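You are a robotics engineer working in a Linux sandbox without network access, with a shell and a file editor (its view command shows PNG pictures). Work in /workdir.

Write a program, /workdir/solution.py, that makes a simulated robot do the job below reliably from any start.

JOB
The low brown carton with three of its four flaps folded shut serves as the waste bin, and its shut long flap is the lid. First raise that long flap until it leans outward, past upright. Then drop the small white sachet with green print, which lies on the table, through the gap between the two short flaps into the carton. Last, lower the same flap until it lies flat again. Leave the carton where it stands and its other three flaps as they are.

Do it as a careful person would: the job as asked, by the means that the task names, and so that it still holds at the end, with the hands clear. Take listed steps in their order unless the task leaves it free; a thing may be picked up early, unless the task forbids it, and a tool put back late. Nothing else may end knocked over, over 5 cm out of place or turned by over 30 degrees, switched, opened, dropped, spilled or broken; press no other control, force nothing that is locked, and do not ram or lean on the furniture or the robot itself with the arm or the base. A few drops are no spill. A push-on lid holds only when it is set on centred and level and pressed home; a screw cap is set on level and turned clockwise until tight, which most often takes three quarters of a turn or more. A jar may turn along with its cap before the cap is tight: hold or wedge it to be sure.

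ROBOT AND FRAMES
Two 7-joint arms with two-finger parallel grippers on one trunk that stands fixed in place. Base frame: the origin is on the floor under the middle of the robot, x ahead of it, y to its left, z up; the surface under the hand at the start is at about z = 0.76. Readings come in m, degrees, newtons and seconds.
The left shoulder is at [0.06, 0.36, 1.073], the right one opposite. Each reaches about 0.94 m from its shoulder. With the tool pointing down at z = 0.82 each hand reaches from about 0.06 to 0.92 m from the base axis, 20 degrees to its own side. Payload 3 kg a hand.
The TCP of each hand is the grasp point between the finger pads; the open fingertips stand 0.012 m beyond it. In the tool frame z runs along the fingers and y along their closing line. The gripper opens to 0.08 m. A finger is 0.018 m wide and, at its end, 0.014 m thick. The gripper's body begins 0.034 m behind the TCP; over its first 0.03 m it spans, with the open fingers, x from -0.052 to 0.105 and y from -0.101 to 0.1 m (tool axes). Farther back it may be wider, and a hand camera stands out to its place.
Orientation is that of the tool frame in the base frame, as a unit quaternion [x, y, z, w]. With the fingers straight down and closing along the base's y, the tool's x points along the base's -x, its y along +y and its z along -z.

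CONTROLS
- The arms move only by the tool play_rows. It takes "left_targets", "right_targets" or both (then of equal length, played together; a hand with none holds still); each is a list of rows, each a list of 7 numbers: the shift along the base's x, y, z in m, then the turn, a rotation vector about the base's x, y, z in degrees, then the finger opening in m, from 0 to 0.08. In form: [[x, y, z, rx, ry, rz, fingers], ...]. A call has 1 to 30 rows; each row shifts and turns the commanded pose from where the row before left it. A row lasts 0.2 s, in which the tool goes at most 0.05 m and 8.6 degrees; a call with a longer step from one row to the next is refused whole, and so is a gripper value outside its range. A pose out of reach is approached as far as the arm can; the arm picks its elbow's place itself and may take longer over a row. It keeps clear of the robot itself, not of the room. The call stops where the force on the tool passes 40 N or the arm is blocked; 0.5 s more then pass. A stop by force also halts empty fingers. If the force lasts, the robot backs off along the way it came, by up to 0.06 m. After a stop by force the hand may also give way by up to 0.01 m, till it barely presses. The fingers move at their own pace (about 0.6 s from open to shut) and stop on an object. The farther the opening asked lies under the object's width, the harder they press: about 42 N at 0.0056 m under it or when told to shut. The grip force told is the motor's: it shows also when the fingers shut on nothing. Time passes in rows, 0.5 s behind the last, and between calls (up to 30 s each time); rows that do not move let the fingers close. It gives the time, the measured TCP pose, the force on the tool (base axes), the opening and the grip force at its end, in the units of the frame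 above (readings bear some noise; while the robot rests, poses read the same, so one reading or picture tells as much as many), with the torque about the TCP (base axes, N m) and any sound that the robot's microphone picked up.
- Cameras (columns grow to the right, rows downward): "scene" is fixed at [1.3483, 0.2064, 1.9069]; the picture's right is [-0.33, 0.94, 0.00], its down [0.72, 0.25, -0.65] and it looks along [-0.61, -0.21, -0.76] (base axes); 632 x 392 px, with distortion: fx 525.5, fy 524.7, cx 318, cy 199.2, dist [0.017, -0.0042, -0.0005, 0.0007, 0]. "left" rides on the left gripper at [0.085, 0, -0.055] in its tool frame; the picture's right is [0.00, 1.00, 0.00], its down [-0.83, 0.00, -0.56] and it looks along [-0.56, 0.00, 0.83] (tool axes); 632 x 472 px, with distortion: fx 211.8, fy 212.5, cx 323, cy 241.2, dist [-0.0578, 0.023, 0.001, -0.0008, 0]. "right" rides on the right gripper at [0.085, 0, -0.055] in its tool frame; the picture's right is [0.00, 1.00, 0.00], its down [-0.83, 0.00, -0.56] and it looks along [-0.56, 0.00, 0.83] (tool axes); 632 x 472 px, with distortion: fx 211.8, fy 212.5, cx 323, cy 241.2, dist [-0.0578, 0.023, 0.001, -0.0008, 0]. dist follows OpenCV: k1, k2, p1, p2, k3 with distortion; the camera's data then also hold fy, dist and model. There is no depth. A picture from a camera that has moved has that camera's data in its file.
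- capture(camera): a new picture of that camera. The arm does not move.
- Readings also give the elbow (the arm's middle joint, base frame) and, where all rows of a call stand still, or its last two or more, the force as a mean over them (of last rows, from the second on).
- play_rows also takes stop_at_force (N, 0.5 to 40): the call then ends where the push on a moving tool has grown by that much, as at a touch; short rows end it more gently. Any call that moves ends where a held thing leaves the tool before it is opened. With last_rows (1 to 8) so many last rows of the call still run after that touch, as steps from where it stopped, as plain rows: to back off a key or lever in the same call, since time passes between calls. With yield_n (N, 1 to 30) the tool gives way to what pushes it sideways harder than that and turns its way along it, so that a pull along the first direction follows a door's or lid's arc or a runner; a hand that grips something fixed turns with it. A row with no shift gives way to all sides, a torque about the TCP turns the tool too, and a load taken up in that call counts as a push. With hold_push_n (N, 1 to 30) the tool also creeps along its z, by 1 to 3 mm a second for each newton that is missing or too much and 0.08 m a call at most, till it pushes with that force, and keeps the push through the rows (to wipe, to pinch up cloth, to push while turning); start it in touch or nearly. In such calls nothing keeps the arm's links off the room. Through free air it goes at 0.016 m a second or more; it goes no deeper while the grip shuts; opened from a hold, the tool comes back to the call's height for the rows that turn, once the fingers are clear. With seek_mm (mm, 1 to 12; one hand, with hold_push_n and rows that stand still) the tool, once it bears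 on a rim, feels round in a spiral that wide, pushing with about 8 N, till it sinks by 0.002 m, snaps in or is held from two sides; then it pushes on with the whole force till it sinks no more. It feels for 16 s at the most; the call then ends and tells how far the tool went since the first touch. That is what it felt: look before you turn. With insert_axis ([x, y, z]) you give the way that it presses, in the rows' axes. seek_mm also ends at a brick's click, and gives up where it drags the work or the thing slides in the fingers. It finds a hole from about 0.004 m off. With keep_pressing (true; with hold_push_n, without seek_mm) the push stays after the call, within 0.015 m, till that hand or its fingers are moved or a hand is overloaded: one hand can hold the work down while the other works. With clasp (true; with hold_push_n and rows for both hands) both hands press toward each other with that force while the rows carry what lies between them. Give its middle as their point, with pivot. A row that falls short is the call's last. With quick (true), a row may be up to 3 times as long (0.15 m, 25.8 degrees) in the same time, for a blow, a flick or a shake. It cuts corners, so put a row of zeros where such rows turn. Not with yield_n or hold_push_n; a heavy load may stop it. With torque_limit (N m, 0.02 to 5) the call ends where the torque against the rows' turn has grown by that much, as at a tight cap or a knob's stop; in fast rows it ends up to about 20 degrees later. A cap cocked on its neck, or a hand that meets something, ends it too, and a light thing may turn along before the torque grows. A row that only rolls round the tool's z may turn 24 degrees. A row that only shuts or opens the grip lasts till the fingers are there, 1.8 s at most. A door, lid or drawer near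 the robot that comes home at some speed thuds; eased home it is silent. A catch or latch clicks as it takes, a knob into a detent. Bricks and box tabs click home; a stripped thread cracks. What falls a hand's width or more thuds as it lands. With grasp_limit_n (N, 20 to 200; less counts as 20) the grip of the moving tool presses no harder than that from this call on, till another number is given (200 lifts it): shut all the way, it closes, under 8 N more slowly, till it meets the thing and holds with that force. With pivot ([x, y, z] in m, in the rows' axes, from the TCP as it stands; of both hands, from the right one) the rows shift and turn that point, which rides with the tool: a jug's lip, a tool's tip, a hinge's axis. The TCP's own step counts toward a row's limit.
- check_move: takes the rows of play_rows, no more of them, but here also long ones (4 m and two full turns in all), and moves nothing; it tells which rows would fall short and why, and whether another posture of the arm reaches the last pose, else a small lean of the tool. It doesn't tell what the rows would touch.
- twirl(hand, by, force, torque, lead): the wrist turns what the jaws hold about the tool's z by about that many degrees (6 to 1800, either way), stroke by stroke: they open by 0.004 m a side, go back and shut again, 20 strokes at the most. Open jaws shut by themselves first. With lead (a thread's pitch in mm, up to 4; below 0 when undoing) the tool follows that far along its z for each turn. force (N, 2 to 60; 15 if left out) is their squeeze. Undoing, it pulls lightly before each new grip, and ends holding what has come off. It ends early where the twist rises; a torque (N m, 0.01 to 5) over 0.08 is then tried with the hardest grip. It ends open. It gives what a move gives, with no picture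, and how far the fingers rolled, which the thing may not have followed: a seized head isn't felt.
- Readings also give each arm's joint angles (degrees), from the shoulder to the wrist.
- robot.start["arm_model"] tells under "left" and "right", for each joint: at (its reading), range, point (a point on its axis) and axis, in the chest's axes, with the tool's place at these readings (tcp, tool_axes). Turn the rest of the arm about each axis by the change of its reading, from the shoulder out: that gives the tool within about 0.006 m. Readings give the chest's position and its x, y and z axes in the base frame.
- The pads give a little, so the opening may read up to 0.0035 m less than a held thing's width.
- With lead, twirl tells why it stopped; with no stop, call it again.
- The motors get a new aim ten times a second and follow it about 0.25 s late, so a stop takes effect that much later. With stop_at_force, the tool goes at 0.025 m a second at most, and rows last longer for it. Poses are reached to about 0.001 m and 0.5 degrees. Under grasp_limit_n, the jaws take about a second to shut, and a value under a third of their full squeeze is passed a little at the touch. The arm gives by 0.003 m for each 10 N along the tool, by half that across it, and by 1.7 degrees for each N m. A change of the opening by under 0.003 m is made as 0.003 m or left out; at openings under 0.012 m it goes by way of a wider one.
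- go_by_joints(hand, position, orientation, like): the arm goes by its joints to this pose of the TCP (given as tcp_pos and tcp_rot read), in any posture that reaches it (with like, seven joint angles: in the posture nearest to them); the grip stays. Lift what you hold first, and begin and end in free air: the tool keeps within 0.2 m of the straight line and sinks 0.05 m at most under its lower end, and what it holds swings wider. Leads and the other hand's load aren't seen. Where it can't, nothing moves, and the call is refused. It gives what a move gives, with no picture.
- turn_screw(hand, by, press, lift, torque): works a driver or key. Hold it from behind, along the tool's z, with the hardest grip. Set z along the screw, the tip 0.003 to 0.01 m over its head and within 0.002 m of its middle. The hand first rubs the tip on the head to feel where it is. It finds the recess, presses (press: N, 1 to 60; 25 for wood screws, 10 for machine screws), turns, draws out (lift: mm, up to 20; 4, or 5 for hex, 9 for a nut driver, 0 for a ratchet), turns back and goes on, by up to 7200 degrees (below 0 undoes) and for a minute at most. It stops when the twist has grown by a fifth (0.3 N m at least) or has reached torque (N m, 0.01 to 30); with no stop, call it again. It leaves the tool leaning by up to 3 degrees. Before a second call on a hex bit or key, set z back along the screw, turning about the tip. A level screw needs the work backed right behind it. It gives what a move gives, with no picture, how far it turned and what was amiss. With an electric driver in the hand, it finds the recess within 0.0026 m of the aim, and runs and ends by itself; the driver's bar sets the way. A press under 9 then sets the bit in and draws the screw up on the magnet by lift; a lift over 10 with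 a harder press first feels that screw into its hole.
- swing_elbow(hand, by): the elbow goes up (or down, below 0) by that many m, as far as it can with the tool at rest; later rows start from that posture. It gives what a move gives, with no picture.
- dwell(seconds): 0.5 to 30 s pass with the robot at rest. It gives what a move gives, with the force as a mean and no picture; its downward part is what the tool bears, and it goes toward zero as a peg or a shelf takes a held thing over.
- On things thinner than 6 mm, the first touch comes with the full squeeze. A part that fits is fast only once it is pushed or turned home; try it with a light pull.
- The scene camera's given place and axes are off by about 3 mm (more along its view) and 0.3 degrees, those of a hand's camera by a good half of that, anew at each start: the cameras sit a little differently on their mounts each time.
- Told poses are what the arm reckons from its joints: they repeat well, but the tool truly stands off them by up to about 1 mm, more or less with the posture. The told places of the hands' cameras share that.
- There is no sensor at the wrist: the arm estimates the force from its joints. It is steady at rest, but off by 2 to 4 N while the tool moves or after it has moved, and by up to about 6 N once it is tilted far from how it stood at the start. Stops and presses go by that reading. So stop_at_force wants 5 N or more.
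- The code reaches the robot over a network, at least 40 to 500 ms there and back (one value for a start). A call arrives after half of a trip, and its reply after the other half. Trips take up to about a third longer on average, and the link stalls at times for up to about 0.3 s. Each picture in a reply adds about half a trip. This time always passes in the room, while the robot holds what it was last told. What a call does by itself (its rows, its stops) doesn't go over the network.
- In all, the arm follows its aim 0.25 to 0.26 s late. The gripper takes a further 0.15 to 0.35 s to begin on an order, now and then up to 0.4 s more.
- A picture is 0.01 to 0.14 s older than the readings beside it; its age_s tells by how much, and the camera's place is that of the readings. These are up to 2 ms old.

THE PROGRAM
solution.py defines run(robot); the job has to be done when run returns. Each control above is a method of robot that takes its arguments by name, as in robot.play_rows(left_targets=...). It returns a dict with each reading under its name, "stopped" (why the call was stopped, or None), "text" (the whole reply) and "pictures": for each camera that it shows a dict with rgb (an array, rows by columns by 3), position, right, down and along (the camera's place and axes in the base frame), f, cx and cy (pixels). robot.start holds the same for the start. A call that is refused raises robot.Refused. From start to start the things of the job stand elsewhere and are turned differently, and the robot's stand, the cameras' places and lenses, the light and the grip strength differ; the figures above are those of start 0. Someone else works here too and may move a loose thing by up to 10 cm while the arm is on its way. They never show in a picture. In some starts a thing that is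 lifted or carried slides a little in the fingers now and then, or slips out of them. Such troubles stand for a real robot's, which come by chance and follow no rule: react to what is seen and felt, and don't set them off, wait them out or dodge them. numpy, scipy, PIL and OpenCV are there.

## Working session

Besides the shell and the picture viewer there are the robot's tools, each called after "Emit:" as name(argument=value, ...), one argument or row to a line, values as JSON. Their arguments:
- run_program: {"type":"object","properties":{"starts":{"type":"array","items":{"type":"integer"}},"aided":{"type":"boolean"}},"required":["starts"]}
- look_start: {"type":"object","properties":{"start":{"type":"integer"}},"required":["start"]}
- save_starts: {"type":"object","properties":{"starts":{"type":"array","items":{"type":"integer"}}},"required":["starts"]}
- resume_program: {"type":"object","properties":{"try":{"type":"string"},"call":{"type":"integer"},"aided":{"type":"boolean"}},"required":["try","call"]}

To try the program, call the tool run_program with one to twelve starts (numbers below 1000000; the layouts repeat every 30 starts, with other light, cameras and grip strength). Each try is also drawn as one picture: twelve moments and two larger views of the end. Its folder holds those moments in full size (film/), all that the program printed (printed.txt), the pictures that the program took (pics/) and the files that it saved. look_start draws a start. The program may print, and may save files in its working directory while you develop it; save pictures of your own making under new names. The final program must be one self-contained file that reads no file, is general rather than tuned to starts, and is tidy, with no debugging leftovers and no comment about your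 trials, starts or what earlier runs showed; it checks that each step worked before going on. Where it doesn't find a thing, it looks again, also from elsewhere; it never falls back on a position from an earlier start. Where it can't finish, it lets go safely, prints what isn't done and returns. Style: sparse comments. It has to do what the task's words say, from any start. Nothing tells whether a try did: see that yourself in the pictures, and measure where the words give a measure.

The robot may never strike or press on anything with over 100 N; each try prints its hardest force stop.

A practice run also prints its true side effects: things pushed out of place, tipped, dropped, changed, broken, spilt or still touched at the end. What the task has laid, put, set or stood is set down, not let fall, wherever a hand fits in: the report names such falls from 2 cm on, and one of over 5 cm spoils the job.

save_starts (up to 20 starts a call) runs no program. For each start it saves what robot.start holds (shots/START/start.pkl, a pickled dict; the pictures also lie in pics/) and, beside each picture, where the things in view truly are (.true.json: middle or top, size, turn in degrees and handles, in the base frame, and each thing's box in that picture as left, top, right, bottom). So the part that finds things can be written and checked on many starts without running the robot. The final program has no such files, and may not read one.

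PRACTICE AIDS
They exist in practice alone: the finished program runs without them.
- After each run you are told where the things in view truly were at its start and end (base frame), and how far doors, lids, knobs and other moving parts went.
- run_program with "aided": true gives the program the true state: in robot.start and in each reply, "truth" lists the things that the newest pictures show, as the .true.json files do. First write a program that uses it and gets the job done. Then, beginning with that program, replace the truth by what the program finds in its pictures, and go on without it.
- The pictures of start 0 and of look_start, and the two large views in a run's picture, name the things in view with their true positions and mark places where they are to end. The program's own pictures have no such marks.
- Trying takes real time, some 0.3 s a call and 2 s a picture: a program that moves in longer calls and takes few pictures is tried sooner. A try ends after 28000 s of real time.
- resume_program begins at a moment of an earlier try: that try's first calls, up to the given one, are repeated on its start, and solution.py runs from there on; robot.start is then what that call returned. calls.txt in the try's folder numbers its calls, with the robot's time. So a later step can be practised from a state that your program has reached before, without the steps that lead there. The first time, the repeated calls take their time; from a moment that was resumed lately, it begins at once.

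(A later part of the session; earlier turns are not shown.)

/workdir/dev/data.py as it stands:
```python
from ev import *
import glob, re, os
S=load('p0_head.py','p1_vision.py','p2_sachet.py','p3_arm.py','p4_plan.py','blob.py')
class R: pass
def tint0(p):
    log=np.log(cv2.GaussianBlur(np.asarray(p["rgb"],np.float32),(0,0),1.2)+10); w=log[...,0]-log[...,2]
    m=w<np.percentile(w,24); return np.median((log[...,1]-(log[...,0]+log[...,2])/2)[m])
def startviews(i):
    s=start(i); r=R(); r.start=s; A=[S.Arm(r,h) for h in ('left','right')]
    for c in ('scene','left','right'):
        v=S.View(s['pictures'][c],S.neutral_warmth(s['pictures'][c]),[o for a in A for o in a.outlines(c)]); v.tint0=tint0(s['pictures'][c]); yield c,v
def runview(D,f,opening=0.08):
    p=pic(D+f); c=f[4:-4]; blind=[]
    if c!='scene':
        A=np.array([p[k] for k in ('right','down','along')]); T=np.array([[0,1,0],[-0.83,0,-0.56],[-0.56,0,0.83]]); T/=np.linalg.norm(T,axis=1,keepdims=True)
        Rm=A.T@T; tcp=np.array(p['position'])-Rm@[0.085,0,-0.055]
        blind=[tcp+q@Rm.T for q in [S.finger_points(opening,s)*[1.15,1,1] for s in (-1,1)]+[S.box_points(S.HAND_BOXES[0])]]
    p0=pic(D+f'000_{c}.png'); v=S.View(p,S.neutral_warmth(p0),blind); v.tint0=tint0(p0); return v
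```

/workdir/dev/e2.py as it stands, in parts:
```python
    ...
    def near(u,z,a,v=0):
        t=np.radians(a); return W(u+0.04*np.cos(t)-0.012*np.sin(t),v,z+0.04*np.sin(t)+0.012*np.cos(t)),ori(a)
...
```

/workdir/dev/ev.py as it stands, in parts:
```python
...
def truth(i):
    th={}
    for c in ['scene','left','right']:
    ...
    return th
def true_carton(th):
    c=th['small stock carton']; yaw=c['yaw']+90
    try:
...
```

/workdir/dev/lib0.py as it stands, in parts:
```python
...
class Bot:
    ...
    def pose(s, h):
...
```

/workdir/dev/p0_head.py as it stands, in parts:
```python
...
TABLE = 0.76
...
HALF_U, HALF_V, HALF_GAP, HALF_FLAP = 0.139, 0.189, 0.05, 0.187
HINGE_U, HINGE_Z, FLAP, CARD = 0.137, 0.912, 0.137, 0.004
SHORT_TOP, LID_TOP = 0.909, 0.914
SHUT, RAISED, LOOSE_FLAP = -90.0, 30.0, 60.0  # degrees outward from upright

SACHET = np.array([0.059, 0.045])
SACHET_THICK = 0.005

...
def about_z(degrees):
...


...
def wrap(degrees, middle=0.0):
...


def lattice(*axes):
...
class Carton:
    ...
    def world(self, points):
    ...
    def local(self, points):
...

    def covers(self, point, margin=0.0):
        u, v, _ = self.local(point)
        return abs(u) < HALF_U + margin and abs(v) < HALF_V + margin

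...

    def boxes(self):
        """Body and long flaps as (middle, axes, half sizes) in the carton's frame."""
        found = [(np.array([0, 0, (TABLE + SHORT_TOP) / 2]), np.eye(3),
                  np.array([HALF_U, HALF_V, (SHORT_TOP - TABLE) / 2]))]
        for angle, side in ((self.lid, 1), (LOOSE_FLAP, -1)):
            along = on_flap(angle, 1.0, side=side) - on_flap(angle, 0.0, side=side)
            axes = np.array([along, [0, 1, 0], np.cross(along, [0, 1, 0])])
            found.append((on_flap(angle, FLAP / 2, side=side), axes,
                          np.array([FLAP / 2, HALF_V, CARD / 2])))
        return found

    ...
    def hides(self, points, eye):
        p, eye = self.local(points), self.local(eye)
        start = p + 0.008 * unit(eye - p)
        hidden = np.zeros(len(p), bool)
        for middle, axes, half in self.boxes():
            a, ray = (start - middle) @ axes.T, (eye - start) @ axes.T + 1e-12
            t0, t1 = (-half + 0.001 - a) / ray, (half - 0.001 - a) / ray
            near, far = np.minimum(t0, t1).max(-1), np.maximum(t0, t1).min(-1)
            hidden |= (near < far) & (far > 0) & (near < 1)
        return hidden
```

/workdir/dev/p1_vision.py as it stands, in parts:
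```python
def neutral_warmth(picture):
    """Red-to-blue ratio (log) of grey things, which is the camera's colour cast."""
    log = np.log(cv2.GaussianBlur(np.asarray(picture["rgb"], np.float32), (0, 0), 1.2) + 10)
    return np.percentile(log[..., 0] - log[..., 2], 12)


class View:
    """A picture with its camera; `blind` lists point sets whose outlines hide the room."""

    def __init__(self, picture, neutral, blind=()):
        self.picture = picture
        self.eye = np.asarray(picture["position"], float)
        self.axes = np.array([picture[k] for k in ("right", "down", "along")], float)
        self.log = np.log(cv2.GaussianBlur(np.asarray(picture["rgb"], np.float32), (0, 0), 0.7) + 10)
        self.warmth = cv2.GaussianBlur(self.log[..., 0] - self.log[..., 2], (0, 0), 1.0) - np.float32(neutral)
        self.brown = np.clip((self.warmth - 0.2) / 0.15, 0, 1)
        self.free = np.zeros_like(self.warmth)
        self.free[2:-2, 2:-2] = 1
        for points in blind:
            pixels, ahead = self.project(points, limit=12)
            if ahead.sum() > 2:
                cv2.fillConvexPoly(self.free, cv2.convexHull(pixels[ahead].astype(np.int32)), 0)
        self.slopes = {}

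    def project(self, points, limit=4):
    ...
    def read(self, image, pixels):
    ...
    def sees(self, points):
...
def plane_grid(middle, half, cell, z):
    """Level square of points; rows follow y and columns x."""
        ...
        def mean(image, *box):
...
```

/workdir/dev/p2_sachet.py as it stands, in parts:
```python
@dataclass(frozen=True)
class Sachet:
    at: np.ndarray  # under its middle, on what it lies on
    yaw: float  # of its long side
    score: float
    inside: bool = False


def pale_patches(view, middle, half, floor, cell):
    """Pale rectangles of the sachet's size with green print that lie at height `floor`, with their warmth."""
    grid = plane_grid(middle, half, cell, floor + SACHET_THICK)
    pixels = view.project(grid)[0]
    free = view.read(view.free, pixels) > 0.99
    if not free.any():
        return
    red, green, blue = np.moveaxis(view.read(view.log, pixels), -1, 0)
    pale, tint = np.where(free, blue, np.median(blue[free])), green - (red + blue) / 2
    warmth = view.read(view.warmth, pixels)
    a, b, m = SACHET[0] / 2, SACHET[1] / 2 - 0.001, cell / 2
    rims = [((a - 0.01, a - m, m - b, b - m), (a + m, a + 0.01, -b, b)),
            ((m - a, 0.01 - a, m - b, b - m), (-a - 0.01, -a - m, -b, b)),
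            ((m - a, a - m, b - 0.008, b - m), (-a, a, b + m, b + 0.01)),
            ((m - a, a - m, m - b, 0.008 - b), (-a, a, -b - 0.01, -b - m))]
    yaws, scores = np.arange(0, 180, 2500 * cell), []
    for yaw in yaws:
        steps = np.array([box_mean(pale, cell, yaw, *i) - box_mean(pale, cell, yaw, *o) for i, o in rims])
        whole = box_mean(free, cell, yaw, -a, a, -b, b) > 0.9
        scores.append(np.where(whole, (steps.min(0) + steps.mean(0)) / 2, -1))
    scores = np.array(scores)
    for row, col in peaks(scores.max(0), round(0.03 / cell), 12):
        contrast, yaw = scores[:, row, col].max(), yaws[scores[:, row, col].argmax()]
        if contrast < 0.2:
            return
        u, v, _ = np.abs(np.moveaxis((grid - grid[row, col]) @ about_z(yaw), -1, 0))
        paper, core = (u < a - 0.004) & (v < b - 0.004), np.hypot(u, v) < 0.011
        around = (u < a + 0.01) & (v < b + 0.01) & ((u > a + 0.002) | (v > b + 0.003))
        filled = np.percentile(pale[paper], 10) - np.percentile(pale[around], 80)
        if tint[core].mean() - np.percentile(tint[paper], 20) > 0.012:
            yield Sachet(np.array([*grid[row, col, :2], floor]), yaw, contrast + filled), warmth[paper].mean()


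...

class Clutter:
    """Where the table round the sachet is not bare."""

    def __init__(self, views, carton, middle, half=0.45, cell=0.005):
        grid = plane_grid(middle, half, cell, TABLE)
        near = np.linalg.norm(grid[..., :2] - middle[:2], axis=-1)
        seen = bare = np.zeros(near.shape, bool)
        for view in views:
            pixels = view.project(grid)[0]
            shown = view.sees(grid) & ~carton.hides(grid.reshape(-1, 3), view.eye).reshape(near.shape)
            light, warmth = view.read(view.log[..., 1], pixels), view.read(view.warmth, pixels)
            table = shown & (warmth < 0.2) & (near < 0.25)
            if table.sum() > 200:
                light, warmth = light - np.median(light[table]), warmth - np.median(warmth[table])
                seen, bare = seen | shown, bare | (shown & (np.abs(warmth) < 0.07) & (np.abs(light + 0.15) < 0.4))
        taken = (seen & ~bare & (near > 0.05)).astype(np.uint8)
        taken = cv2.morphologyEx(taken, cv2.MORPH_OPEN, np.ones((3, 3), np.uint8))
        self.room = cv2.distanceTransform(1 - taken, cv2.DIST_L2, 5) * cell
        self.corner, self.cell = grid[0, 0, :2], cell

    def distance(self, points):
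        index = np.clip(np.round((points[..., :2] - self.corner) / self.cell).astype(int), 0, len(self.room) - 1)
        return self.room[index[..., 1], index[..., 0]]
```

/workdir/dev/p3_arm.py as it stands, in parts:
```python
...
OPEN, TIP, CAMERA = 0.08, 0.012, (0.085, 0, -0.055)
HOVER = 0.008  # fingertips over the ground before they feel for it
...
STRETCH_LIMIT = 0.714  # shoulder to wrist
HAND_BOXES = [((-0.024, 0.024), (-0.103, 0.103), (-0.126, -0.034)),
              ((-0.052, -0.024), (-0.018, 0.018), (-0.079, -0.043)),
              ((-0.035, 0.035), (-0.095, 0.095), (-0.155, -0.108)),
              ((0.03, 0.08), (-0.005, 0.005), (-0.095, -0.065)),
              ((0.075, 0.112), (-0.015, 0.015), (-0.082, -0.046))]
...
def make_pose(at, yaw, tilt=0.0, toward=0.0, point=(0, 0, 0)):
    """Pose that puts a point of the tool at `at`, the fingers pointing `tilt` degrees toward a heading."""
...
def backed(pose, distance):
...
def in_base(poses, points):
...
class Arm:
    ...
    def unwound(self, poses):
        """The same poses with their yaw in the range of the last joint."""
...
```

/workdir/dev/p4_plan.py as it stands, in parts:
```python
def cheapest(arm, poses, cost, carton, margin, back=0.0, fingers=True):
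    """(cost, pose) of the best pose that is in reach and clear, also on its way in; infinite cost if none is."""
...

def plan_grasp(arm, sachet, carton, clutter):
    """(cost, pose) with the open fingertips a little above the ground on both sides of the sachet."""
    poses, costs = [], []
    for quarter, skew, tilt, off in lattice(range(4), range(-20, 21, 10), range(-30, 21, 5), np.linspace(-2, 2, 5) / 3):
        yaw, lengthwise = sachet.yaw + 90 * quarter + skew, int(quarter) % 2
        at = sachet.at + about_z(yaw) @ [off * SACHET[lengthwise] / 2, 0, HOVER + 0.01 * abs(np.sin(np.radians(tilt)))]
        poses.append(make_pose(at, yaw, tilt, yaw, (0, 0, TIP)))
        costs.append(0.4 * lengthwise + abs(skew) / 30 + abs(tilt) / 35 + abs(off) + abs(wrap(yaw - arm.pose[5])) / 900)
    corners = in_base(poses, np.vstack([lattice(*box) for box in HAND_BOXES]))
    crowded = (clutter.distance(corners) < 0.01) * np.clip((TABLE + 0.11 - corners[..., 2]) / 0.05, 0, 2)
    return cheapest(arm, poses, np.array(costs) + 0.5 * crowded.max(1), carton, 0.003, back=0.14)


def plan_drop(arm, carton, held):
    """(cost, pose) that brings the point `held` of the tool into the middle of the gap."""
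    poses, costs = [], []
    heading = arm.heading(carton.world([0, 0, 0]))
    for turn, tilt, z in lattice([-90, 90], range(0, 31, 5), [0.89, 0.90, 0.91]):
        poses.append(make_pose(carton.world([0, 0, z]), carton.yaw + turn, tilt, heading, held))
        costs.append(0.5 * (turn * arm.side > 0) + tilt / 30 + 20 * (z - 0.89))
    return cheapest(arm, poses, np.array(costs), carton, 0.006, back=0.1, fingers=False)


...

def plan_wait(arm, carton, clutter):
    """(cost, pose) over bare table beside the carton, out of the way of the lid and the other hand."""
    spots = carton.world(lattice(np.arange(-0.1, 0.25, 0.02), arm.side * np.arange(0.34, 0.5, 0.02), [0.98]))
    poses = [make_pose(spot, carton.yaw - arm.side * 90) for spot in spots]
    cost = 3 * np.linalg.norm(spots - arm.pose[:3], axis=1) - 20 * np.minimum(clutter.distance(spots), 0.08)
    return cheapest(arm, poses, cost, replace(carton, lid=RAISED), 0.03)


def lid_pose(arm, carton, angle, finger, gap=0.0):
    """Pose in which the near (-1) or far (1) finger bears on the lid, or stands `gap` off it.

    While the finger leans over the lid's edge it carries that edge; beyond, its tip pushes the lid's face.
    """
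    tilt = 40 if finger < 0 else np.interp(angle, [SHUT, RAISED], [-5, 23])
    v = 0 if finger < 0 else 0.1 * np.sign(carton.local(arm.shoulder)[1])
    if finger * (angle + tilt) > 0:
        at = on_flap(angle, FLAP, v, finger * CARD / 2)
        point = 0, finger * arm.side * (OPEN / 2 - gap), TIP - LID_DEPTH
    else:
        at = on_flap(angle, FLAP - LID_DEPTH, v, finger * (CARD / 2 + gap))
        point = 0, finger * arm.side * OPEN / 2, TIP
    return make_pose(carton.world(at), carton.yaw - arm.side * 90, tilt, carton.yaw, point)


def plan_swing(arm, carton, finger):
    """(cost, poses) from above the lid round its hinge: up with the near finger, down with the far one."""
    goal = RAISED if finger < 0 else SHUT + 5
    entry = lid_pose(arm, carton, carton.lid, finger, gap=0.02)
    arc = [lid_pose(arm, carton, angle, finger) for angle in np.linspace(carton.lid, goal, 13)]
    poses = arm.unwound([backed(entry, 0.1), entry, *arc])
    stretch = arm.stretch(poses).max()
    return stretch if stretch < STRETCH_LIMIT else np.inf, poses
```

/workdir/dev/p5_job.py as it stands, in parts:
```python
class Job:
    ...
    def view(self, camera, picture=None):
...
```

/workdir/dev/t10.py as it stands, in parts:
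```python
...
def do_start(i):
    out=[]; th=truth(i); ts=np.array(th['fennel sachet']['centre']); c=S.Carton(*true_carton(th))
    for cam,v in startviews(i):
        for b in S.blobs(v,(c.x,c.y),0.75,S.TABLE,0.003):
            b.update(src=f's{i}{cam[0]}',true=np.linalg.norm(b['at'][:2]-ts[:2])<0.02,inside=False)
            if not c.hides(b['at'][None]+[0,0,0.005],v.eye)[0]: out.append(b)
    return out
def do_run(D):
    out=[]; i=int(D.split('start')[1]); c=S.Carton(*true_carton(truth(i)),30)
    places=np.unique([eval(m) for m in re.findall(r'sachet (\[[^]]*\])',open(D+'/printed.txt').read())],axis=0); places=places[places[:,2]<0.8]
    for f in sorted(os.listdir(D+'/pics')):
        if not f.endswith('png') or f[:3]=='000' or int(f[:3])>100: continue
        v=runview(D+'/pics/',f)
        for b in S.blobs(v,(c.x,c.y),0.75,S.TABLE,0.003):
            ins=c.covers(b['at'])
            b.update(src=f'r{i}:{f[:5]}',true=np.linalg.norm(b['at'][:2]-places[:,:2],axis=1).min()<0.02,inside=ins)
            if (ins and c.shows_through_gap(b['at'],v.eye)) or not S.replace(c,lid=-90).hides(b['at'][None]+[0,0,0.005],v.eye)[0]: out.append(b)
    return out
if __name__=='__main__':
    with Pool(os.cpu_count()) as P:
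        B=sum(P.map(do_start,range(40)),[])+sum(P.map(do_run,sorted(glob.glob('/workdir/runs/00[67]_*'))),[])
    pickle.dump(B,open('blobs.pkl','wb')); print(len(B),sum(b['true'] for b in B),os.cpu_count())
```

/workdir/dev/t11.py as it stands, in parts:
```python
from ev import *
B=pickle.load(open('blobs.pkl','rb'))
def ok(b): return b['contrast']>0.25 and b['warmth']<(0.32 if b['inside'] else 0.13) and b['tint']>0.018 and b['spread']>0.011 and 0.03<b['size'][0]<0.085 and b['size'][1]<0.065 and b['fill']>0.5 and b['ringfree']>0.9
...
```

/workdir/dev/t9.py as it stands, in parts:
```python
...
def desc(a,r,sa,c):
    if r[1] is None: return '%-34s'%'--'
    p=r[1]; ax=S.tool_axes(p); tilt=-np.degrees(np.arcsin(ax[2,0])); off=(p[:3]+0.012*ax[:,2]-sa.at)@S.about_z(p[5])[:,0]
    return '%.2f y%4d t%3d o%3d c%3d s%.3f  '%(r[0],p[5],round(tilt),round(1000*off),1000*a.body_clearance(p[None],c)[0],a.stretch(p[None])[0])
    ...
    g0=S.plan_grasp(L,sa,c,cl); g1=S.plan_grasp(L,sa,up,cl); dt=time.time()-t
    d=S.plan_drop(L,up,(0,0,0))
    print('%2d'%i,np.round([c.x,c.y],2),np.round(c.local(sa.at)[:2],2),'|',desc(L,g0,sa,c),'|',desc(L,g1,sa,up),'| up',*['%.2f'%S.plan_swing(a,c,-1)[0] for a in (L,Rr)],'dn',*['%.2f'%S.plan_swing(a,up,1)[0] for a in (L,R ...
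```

View /workdir/v/a.png

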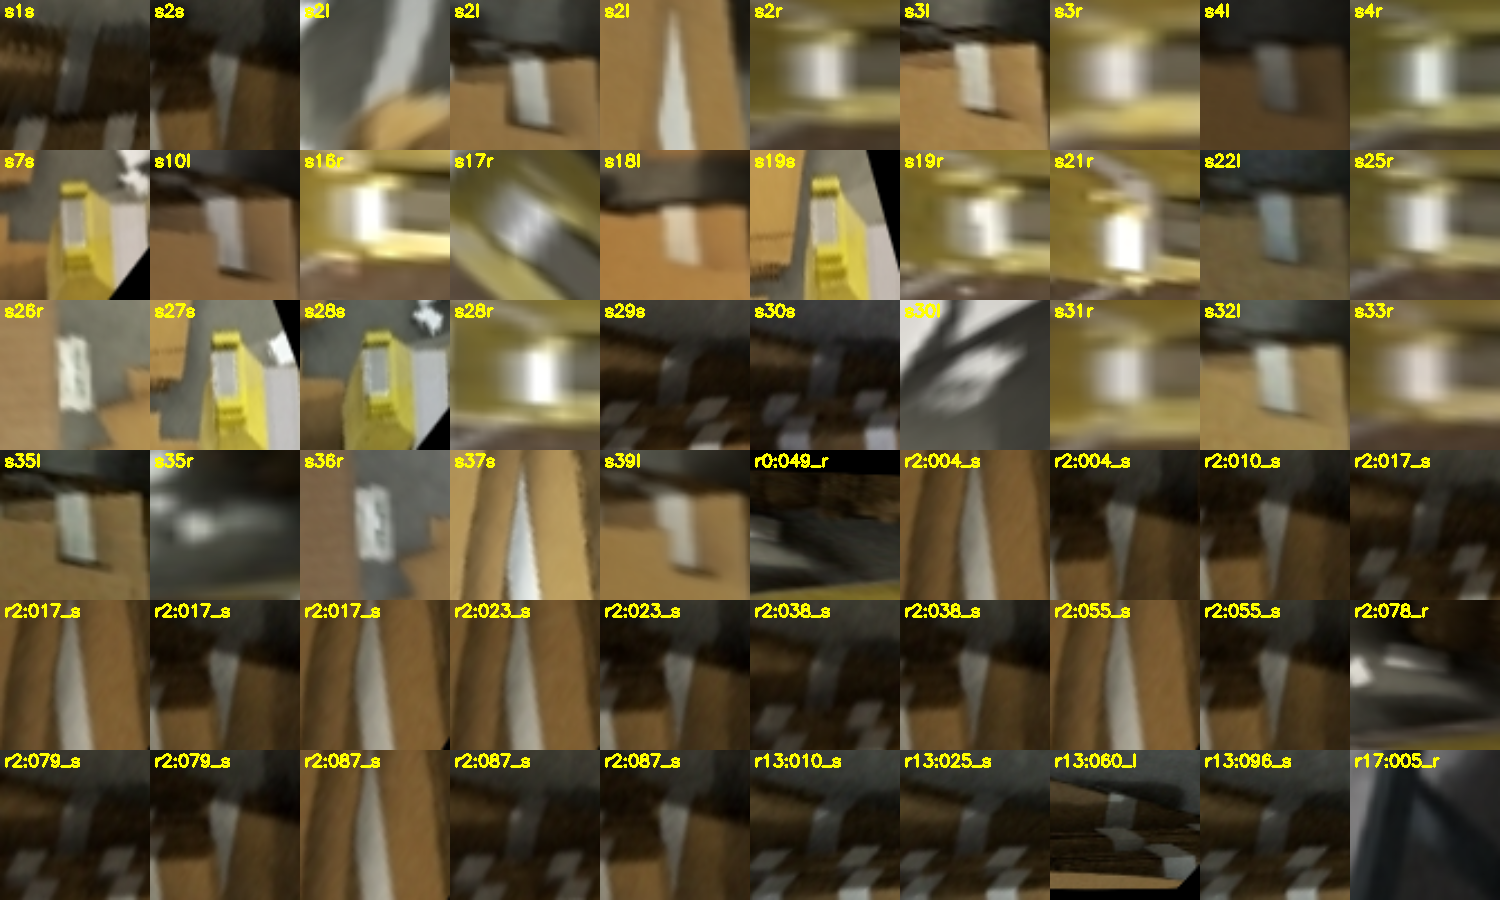

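```bash
cd /workdir/dev && python3 - <<'EOF'
import re
s=open('p0_head.py').read()
a=s.index('    def covers('); b=s.index('    def boxes(')
s=s[:a]+'''    def covers(self, points, margin=0.0):
        return (np.abs(self.local(points)[..., :2]) < [HALF_U + margin, HALF_V + margin]).all(-1)

    def shows_through_gap(self, points, eye):
        p, eye = self.local(points), self.local(eye)
        u, v, _ = np.moveaxis(p + (eye - p) * (SHORT_TOP - p[..., 2:]) / (eye[2] - p[..., 2:]), -1, 0)
        return (np.abs(v) < HALF_GAP) & (u > -HINGE_U) & (u < (HINGE_U if self.lid > -45 else 0))

'''+s[b:]
s=s.replace("hidden = np.zeros(len(p), bool)","hidden = np.zeros(p.shape[:-1], bool)")
s=s.replace("SACHET = np.array([0.059, 0.045])\n","")
open('p0_head.py','w').write(s)

s=open('p1_vision.py').read()
a=s.index('def neutral_warmth'); b=s.index('class View')
s=s[:a]+'''def hues(log):
    """Red against blue, and green against both, of a logarithmic picture."""
    red, green, blue = np.moveaxis(log, -1, 0)
    return red - blue, green - (red + blue) / 2


def colour_cast(picture):
    """Hues of the grey things in a picture."""
    warmth, tint = hues(np.log(cv2.GaussianBlur(np.asarray(picture["rgb"], np.float32), (0, 0), 1.2) + 10))
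    grey = warmth < np.percentile(warmth, 24)
    return np.median(warmth[grey]), np.median(tint[grey])


'''+s[b:]
s=s.replace("def __init__(self, picture, neutral, blind=()):","def __init__(self, picture, cast, blind=()):")
s=s.replace("        self.warmth = cv2.GaussianBlur(self.log[..., 0] - self.log[..., 2], (0, 0), 1.0) - np.float32(neutral)\n",
"        warmth, tint = hues(self.log)\n        self.warmth, self.tint = cv2.GaussianBlur(warmth, (0, 0), 1.0) - cast[0], tint - cast[1]\n")
open('p1_vision.py','w').write(s)

s=open('p2_sachet.py').read()
b=s.index('class Clutter')
s='''

@dataclass(frozen=True)
class Sachet:
    at: np.ndarray  # under its middle, on what it lies on
    yaw: float  # of its long side
    size: np.ndarray
    score: float
    inside: bool


def pale_patches(pale, shown, cell):
    """Masks of isolated pale patches as large as the sachet, flat or folded, each with its contrast."""
    def disc(width):
        return cv2.getStructuringElement(cv2.MORPH_ELLIPSE, (2 * round(width / cell / 2) + 1,) * 2)

    pale = cv2.morphologyEx(np.where(shown, pale, pale[shown].min()), cv2.MORPH_CLOSE, disc(0.008))
    rise = np.where(shown, pale - cv2.erode(np.where(shown, pale, pale.max()), disc(0.02)), 0)
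    rise = cv2.morphologyEx(np.where(shown, pale, np.median(pale[shown])), cv2.MORPH_TOPHAT, disc(0.065)) * shown
    for level in (0.2, 0.32, 0.5, 0.75):
        patches = cv2.morphologyEx((rise > level).astype(np.uint8), cv2.MORPH_OPEN, disc(0.006))
        _, labels, stats, _ = cv2.connectedComponentsWithStats(patches)
        for label, (_, _, width, height, area) in enumerate(stats):
            if label and 3e-4 < area * cell ** 2 < 4.5e-3 and max(width, height) * cell < 0.1:
                mask = (labels == label).astype(np.uint8)
                core = cv2.erode(mask, disc(0.008)) > 0
                ring = cv2.dilate(mask, disc(0.022)) > cv2.dilate(mask, disc(0.006))
                if core.sum() > 3 and shown[ring].mean() > 0.5:
                    contrast = np.median(pale[mask > 0]) - np.percentile(pale[ring & shown], 80)
                    yield mask > 0, core, contrast * shown[ring].mean()


def spot_sachets(view, carton, middle, half, cell):
    """What looks like the sachet on the table, on top of the carton or inside it."""
    found = []
    for floor, inside in ((TABLE, False), (SHORT_TOP, False), (TABLE, True)):
        grid = plane_grid(middle, half, cell, floor + SACHET_THICK)
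        if inside:
            shown = carton.covers(grid) & carton.shows_through_gap(grid, view.eye)
        else:
            shown = ~carton.hides(grid, view.eye) & (carton.covers(grid) == (floor > TABLE))
            shown &= (floor == TABLE) | ~carton.shows_through_gap(grid, view.eye)
        shown &= view.sees(grid)
        if not shown.any():
            continue
        pixels = view.project(grid)[0]
        pale, warmth, tint = (view.read(image, pixels) for image in (view.log[..., 2], view.warmth, view.tint))
        for mask, core, contrast in pale_patches(pale, shown, cell):
            outline = grid[mask][:, :2].astype(np.float32)
            _, size, yaw = cv2.minAreaRect(outline)
            size, yaw = np.sort(size)[::-1] + cell, yaw + 90 * (size[1] > size[0])
            if not (0.028 < size[0] < 0.085 and size[1] < 0.065 and mask.sum() * cell ** 2 > size.prod() / 2):
                continue
            warm = np.median(warmth[core])
            green = tint[core].mean() - 0.2 * max(warm, 0)
            printed = np.ptp(np.percentile(tint[core], [15, 85]))
            score = contrast + 10 * min(green, 0.04) + 5 * min(printed, 0.04)
            if contrast > 0.2 and (warm < 0.36 if inside else warm < 0.16 and green > 0.015 and printed > 0.011):
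                found.append(Sachet(np.array([*outline.mean(0), floor]), yaw, size, score, inside))
    return found


'''+s[b:]
s=s.replace("    rise = np.where(shown, pale - cv2.erode(np.where(shown, pale, pale.max()), disc(0.02)), 0)\n","")
s=s.replace("~carton.hides(grid.reshape(-1, 3), view.eye).reshape(near.shape)","~carton.hides(grid, view.eye)")
open('p2_sachet.py','w').write(s)

s=open('data.py').read()
s=s.replace(",'blob.py'","").replace("S.neutral_warmth","S.colour_cast")
open('data.py','w').write(s)
EOF
cat > t12.py <<'EOF'
from data import *
from multiprocessing import Pool
def rec(src,v,c,places,area):
    t=time.time(); F=S.spot_sachets(v,c,*area); dt=time.time()-t
    err=[np.linalg.norm(f.at[:2]-places[:,:2],axis=1).min() for f in F]
    T=[(f,e) for f,e in zip(F,err) if e<0.025]; N=[f for f,e in zip(F,err) if e>=0.025]
    return dict(src=src,true=max(T,key=lambda x:x[0].score,default=None),false=max(N,key=lambda f:f.score,default=None),dt=dt)
def do_start(i):
    th=truth(i); ts=np.array([th['fennel sachet']['centre']]); c=S.Carton(*true_carton(th))
    return [rec(f's{i}{cam[0]}',v,c,ts,((c.x,c.y),0.75,0.003)) for cam,v in startviews(i)]
def do_run(D):
    out=[]; i=int(D.split('start')[1]); c=S.Carton(*true_carton(truth(i)),-90)
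    places=np.unique([eval(m) for m in re.findall(r'sachet (\[[^]]*\])',open(D+'/printed.txt').read())],axis=0); places=places[places[:,2]<0.8]
    for f in sorted(os.listdir(D+'/pics')):
        if not f.endswith('png') or f[:3]=='000' or int(f[:3])>100: continue
        v=runview(D+'/pics/',f); near=v.eye[2]<1.08 and c.covers(v.eye)
        out.append(rec(f'r{i}:{f[:5]}',v,S.replace(c,lid=30) if near else c,places,((c.x,c.y),0.75,0.003) if v.eye[2]>1.2 else (v.eye[:2],0.25,0.002)))
    return out
if __name__=='__main__':
    with Pool(2) as P:
        B=sum(P.map(do_start,range(40)),[])+sum(P.map(do_run,sorted(glob.glob('/workdir/runs/00[67]_*'))),[])
    pickle.dump([{k:(v if k in('src','dt') else repr(v)) for k,v in b.items()} for b in B],open('blobs.pkl','wb'))
    T=[b for b in B if b['true']]; print(len(B),len(T),'dt',np.percentile([b['dt'] for b in B],[50,100]))
    print('true score',np.percentile([b['true'][0].score for b in T],[0,1,5,25,50,100]),'err',np.percentile([b['true'][1] for b in T],[50,90,100]))
    print('scene missed',[b['src'] for b in B if b['src'][0]=='s' and b['src'][-1]=='s' and not b['true']])
    print('scene start score',np.percentile([b['true'][0].score for b in T if b['src'][0]=='s' and b['src'][-1]=='s'],[0,5,50]),'yaw',np.percentile([S.wrap(2*(b['true'][0].yaw-175))/2 for b in T if b['src'][0]=='s' and b['src'][-1]=='s'],[0,5,50,95,100]))
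    print('inside',[(b['src'],round(float(b['true'][0].score),2),round(b['true'][1]*1000)) for b in T if b['true'][0].inside])
    for b in B:
        if b['false']: f=b['false']; print('FALSE',b['src'],np.round(f.at,2),np.round(f.size,3),'%.2f'%f.score,f.inside,'true %.2f'%b['true'][0].score if b['true'] else '')
EOF
time python3 t12.py
```

```text
331 179 dt [0.8302 1.0955]
true score [0.614  0.6934 0.7948 1.0461 1.1174 1.3521] err [0.0043 0.0129 0.0204]
scene missed []
scene start score [1.0518 1.0799 1.2304] yaw [-0.1945  0.2148  1.1859  5.     45.2363]
inside [('r0:047_r', 1.01, 3), ('r2:048_r', 1.02, 4), ('r2:050_r', 0.82, 5), ('r2:053_r', 1.09, 2), ('r13:047_l', 0.92, 6), ('r13:049_l', 0.84, 5), ('r13:052_l', 0.94, 5), ('r17:047_l', 0.72, 4), ('r18:049_l', 0.91, 4), ('r25:048_r', 0.78, 1), ('r25:050_r', 0.7, 2), ('r25:053_r', 0.93, 3), ('r6:047_l', 1.06, 3)]
FALSE s14l [ 1.39 -0.63  0.76] [0.069 0.024] 0.71 False true 1.06
FALSE s16r [ 1.33 -0.17  0.76] [0.057 0.054] 0.87 False 
FALSE s19s [ 1.16 -0.38  0.76] [0.033 0.021] 0.75 False true 1.27
FALSE s25s [ 1.22 -0.37  0.76] [0.043 0.039] 0.69 False true 1.25
FALSE s28s [ 1.17 -0.28  0.76] [0.033 0.021] 0.74 False true 1.24
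FALSE s30s [ 0.7  -0.41  0.76] [0.069 0.031] 0.67 False true 1.17
FALSE s32s [0.83 0.35 0.76] [0.048 0.015] 0.67 False true 1.22
FALSE s33r [ 1.33 -0.21  0.76] [0.084 0.05 ] 0.82 False 
FALSE s35s [0.88 0.39 0.76] [0.042 0.036] 0.85 False true 1.25
FALSE s35r [ 1.25 -0.3   0.76] [0.058 0.022] 0.55 False true 0.79
FALSE r0:036_l [ 0.61 -0.23  0.91] [0.034 0.03 ] 0.81 False 
FALSE r2:018_r [ 1.32 -0.18  0.76] [0.054 0.045] 0.93 False 
FALSE r2:056_r [ 1.32 -0.18  0.76] [0.051 0.045] 0.93 False 
FALSE r2:088_r [ 1.32 -0.17  0.76] [0.054 0.045] 0.84 False 
FALSE r2:089_l [ 1.31 -0.49  0.76] [0.05  0.031] 0.68 False 
FALSE r17:005_r [ 0.66 -0.19  0.76] [0.058 0.039] 0.68 False 
FALSE r17:019_r [ 0.66 -0.19  0.76] [0.06  0.038] 0.70 False 
FALSE r17:061_r [ 0.66 -0.19  0.76] [0.062 0.039] 0.68 False 
FALSE r25:004_s [ 1.22 -0.37  0.76] [0.043 0.039] 0.70 False true 1.27
FALSE r25:010_s [ 1.22 -0.37  0.76] [0.043 0.039] 0.69 False true 1.26
FALSE r25:018_s [ 1.22 -0.37  0.76] [0.043 0.039] 0.69 False true 1.27
FALSE r25:038_s [ 1.22 -0.37  0.76] [0.043 0.039] 0.68 False 
FALSE r25:055_s [ 1.22 -0.37  0.76] [0.043 0.039] 0.69 False 
FALSE r25:072_l [0.84 0.61 0.76] [0.04  0.026] 0.98 False 
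FALSE r25:079_s [ 1.22 -0.37  0.76] [0.043 0.039] 0.70 False 
FALSE r25:086_s [ 1.22 -0.37  0.76] [0.043 0.039] 0.69 False 
FALSE r6:052_s [ 0.68 -0.02  0.91] [0.045 0.024] 0.61 False 
real	2m11.998s
user	3m47.093s
sys	0m14.872s
```

```bash
cd /workdir/dev && for d in ../runs/00[67]_*; do echo -n "$d "; grep -A8 "touch" $d/printed.txt | grep -o "o0.00[0-9]*" | head -2 | tr '\n' ' '; echo; done
python3 - <<'EOF'
s=open('/workdir/dev/p4_plan.py').read()
a=s.index('def plan_grasp'); b=s.index('def plan_drop')
s=s[:a]+'''def crowding(poses, clutter):
    """How low, 0 to 1, the hand's body comes over things that lie on the table."""
    corners = in_base(poses, np.vstack([lattice(*box) for box in HAND_BOXES]))
    low = np.clip((TABLE + 0.11 - corners[..., 2]) / 0.09, 0, 1)
    return (low * (clutter.distance(corners) < 0.01)).max(-1)


def plan_grasp(arm, sachet, carton, clutter):
    """(cost, pose) with the open fingertips a little above the ground on both sides of the sachet."""
    poses, costs = [], []
    choices = lattice(range(4), range(-20, 21, 10), range(-35, 21, 5), [-0.8, -0.55, -0.3, 0, 0.3, 0.55, 0.8])
    for quarter, skew, tilt, off in choices:
        yaw, lengthwise = sachet.yaw + 90 * quarter + skew, int(quarter) % 2
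        at = sachet.at + about_z(yaw) @ [off * sachet.size[lengthwise] / 2, 0, HOVER]
        low_edge = 0.009 * np.clip(tilt / 10, -1, 1), 0, TIP
        poses.append(make_pose(at, yaw, tilt, yaw, low_edge))
        turn = abs(wrap(yaw - arm.pose[5]))
        costs.append(0.4 * lengthwise + abs(skew) / 30 + abs(tilt) / 40 + 4 * off ** 2 + turn / 900)
    return cheapest(arm, poses, np.array(costs) + crowding(poses, clutter), carton, 0.003, back=0.14)


'''+s[b:]
a=s.index('def plan_wait'); b=s.index('def lid_pose')
s=s[:a]+'''def plan_aside(arm, carton, clutter):
    """(cost, pose) just over bare table beside the carton, out of the way of the lid and the other hand."""
    spots = carton.world(lattice(np.arange(-0.1, 0.25, 0.02), arm.side * np.arange(0.32, 0.5, 0.02), [TABLE + 0.004]))
    poses = np.array([make_pose(spot, carton.yaw - arm.side * 90, point=(0, 0, TIP)) for spot in spots])
    way = np.linalg.norm(spots[:, :2] - arm.pose[:2], axis=1)
    cost = 3 * way - 20 * np.minimum(clutter.distance(spots), 0.08) + 2 * crowding(poses, clutter)
    return cheapest(arm, poses, cost, replace(carton, lid=RAISED), 0.03, back=0.2)


'''+s[b:]
a=s.index('def plan_swing')
s=s[:a]+'''def plan_swing(arm, carton, finger):
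    """(cost, poses) from above the lid round its hinge: up with the near finger, down with the far one."""
    entry = lid_pose(arm, carton, carton.lid, finger, gap=0.02)
    arc = [lid_pose(arm, carton, angle, finger) for angle in swing_angles(carton, finger)]
    poses = arm.unwound([backed(entry, 0.1), entry, *arc])
    stretch = arm.stretch(poses).max()
    return stretch if stretch < STRETCH_LIMIT else np.inf, poses
'''
s=s.replace("def plan_swing(",'''def swing_angles(carton, finger):
    return np.linspace(carton.lid, RAISED if finger < 0 else SHUT + 5, 25)


def plan_swing(''')
open('/workdir/dev/p4_plan.py','w').write(s)
s=open('/workdir/dev/t9.py').read()
s=s.replace("S.neutral_warmth","S.colour_cast").replace("175,1)","175,np.array([0.059,0.045]),1,False)")
a=s.index("    d=S.plan_drop")
s=s[:a]+'''    L.pose=g0[1] if g0[1] is not None else L.pose; w=S.plan_aside(L,c,cl)
    print('%2d'%i,np.round([c.x,c.y],2),np.round(c.local(sa.at)[:2],2),'|',desc(L,g0,sa,c),'|',desc(L,g1,sa,up),'| %.2f'%w[0],np.round(w[1][:2],2),'%.1fs'%dt)
'''
s=s.replace("off=(p[:3]+0.012*ax[:,2]-sa.at)","off=(p[:3]+0.012*ax[:,2]+0.009*np.clip(tilt/10,-1,1)*ax[:,0]-sa.at)")
open('/workdir/dev/t9.py','w').write(s)
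EOF
python3 t9.py
```

```text
../runs/006_start0 o0.0097 o0.0086 
../runs/006_start2 o0.0085 o0.0082 
../runs/007_start13 o0.0066 o0.0064 
../runs/007_start17 o0.0092 o0.0085 
../runs/007_start18 o0.0022 o0.0022 
../runs/007_start25 o0.0093 o0.0087 
../runs/007_start3 
../runs/007_start6 o0.0083 o0.0081 
 0 [ 0.6  -0.07] [0.22 0.19] | 1.12 y-184 t  0 o  0 c 18 s0.690   | 4.48 y  85 t-35 o 12 c  7 s0.684   | -1.07 [0.67 0.26] 0.4s
 1 [ 0.62 -0.14] [0.18 0.24] | 2.03 y -94 t  5 o  0 c 18 s0.702   | 2.13 y -95 t 15 o  0 c 19 s0.696   | -0.61 [0.57 0.32] 0.9s
 2 [ 0.59 -0.17] [0.14 0.28] | 1.13 y -95 t  0 o  0 c 28 s0.659   | 1.13 y -95 t  0 o  0 c 32 s0.659   | -1.28 [0.66 0.14] 0.7s
 3 [ 0.62 -0.13] [0.13 0.22] | 3.91 y -94 t 20 o-12 c  7 s0.646   | 3.91 y -94 t 20 o-12 c  7 s0.646   | -1.12 [0.62 0.19] 2.4s
 4 [ 0.63 -0.16] [0.16 0.26] | 1.90 y -95 t  0 o  0 c 21 s0.705   | 1.92 y -95 t  0 o  0 c 21 s0.705   | -1.25 [0.7  0.16] 1.3s
 5 [ 0.55 -0.07] [0.27 0.18] | 0.99 y  -4 t  0 o  0 c 17 s0.690   | 4.79 y  75 t-35 o  7 c  5 s0.703   | -0.61 [0.57 0.37] 0.4s
 6 [ 0.59 -0.01] [0.2  0.16] | 1.68 y-184 t  0 o  0 c 11 s0.690   | --                                 | -0.63 [0.57 0.37] 0.7s
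 7 [ 0.55 -0.15] [0.16 0.29] | 1.13 y -95 t  0 o  0 c 36 s0.595   | 1.13 y -95 t  0 o  0 c 40 s0.595   | -1.35 [0.62 0.17] 0.7s
 8 [ 0.47 -0.07] [0.28 0.22] | 0.53 y  -4 t  0 o  0 c 24 s0.642   | 2.57 y  84 t-35 o  0 c 15 s0.640   | -1.05 [0.62 0.27] 0.4s
 9 [ 0.59 -0.18] [0.2  0.28] | 1.15 y  -5 t  5 o  0 c 17 s0.692   | 1.84 y -94 t  0 o  0 c 27 s0.705   | -1.31 [0.72 0.14] 1.0s
10 [ 0.53 -0.09] [0.27 0.24] | 0.94 y  -4 t  0 o  0 c 21 s0.690   | 2.35 y  84 t-30 o  0 c 17 s0.684   | -0.89 [0.64 0.27] 0.4s
11 [ 0.52 -0.14] [0.26 0.3 ] | 0.56 y  -5 t 20 o  0 c 20 s0.637   | 1.32 y-195 t-30 o  0 c 24 s0.614   | -1.28 [0.72 0.21] 0.5s
12 [ 0.47 -0.12] [0.22 0.27] | 0.53 y  -5 t  0 o  0 c 24 s0.595   | 1.84 y -95 t  0 o  0 c 10 s0.595   | -1.27 [0.61 0.2 ] 1.4s
13 [ 0.45 -0.1 ] [0.28 0.22] | 0.42 y  -4 t  0 o -9 c 20 s0.587   | 2.24 y  85 t-35 o  0 c 20 s0.596   | -1.20 [0.59 0.23] 0.4s
14 [ 0.65 -0.12] [0.16 0.27] | 1.41 y -94 t  0 o  0 c 24 s0.690   | 1.42 y -94 t  0 o  0 c 26 s0.690   | -1.31 [0.72 0.2 ] 1.0s
15 [ 0.66 -0.1 ] [0.14 0.24] | 2.05 y -95 t 20 o  0 c 16 s0.683   | 2.05 y -95 t 20 o  0 c 16 s0.683   | -1.13 [0.66 0.22] 1.7s
16 [ 0.61 -0.12] [0.13 0.27] | 1.13 y -95 t  0 o  0 c 24 s0.642   | 1.13 y -95 t  0 o  0 c 28 s0.642   | -1.29 [0.66 0.19] 0.8s
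17 [0.6  0.23] [0.24 0.42] | 0.63 y  -5 t  0 o  0 c121 s0.478   | 0.63 y  -5 t  0 o  0 c107 s0.478   | -1.47 [0.51 0.66] 0.3s
18 [ 0.61 -0.01] [0.18 0.16] | 3.68 y-185 t  0 o-16 c  8 s0.706   | --                                 | -0.83 [0.63 0.31] 1.2s
19 [ 0.64 -0.18] [0.17 0.27] | 1.85 y -94 t  0 o  0 c 29 s0.705   | 1.85 y -94 t  0 o  0 c 30 s0.705   | -1.29 [0.71 0.14] 1.5s
20 [ 0.62 -0.06] [0.18 0.25] | 1.27 y -95 t  0 o  0 c 18 s0.677   | 1.35 y -95 t  5 o  0 c 20 s0.676   | -1.24 [0.71 0.26] 0.7s
21 [ 0.46 -0.08] [0.14 0.23] | 2.61 y -95 t 20 o -7 c 12 s0.501   | 2.61 y -95 t 20 o -7 c 12 s0.501   | -0.95 [0.43 0.28] 2.4s
22 [ 0.6 -0.1] [0.2  0.19] | 2.19 y-184 t  0 o -9 c 17 s0.714   | 3.60 y  85 t-35 o  0 c 10 s0.693   | -0.63 [0.58 0.31] 1.0s
23 [ 0.66 -0.07] [0.14 0.26] | 1.25 y -94 t  0 o  0 c 18 s0.677   | 1.29 y -94 t  0 o  0 c 18 s0.677   | -1.30 [0.72 0.25] 0.7s
24 [ 0.49 -0.12] [0.27 0.3 ] | 0.51 y  -5 t 20 o  0 c 35 s0.577   | 0.96 y  -5 t 20 o  0 c 37 s0.577   | -1.30 [0.66 0.21] 0.4s
25 [ 0.67 -0.15] [0.12 0.24] | 2.35 y -95 t 20 o  0 c 16 s0.694   | 2.35 y -95 t 20 o  0 c 16 s0.694   | -1.22 [0.71 0.17] 1.6s
26 [ 0.47 -0.13] [0.22 0.28] | 0.53 y  -4 t  0 o  0 c 28 s0.595   | 1.68 y -95 t  0 o  0 c 11 s0.595   | -1.32 [0.62 0.19] 1.2s
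27 [ 0.59 -0.03] [0.22 0.21] | 0.79 y  -4 t  0 o  0 c 17 s0.677   | 3.00 y  84 t-35 o  7 c 14 s0.680   | -1.11 [0.67 0.3 ] 0.4s
28 [ 0.62 -0.14] [0.18 0.29] | 1.28 y  15 t  5 o  0 c 25 s0.679   | 1.41 y -95 t  0 o  0 c 38 s0.690   | -1.33 [0.72 0.17] 0.8s
29 [0.59 0.01] [0.2  0.19] | 1.63 y-185 t  0 o -9 c 15 s0.686   | 4.66 y  84 t-35 o 12 c  6 s0.680   | -0.88 [0.63 0.35] 1.0s
```

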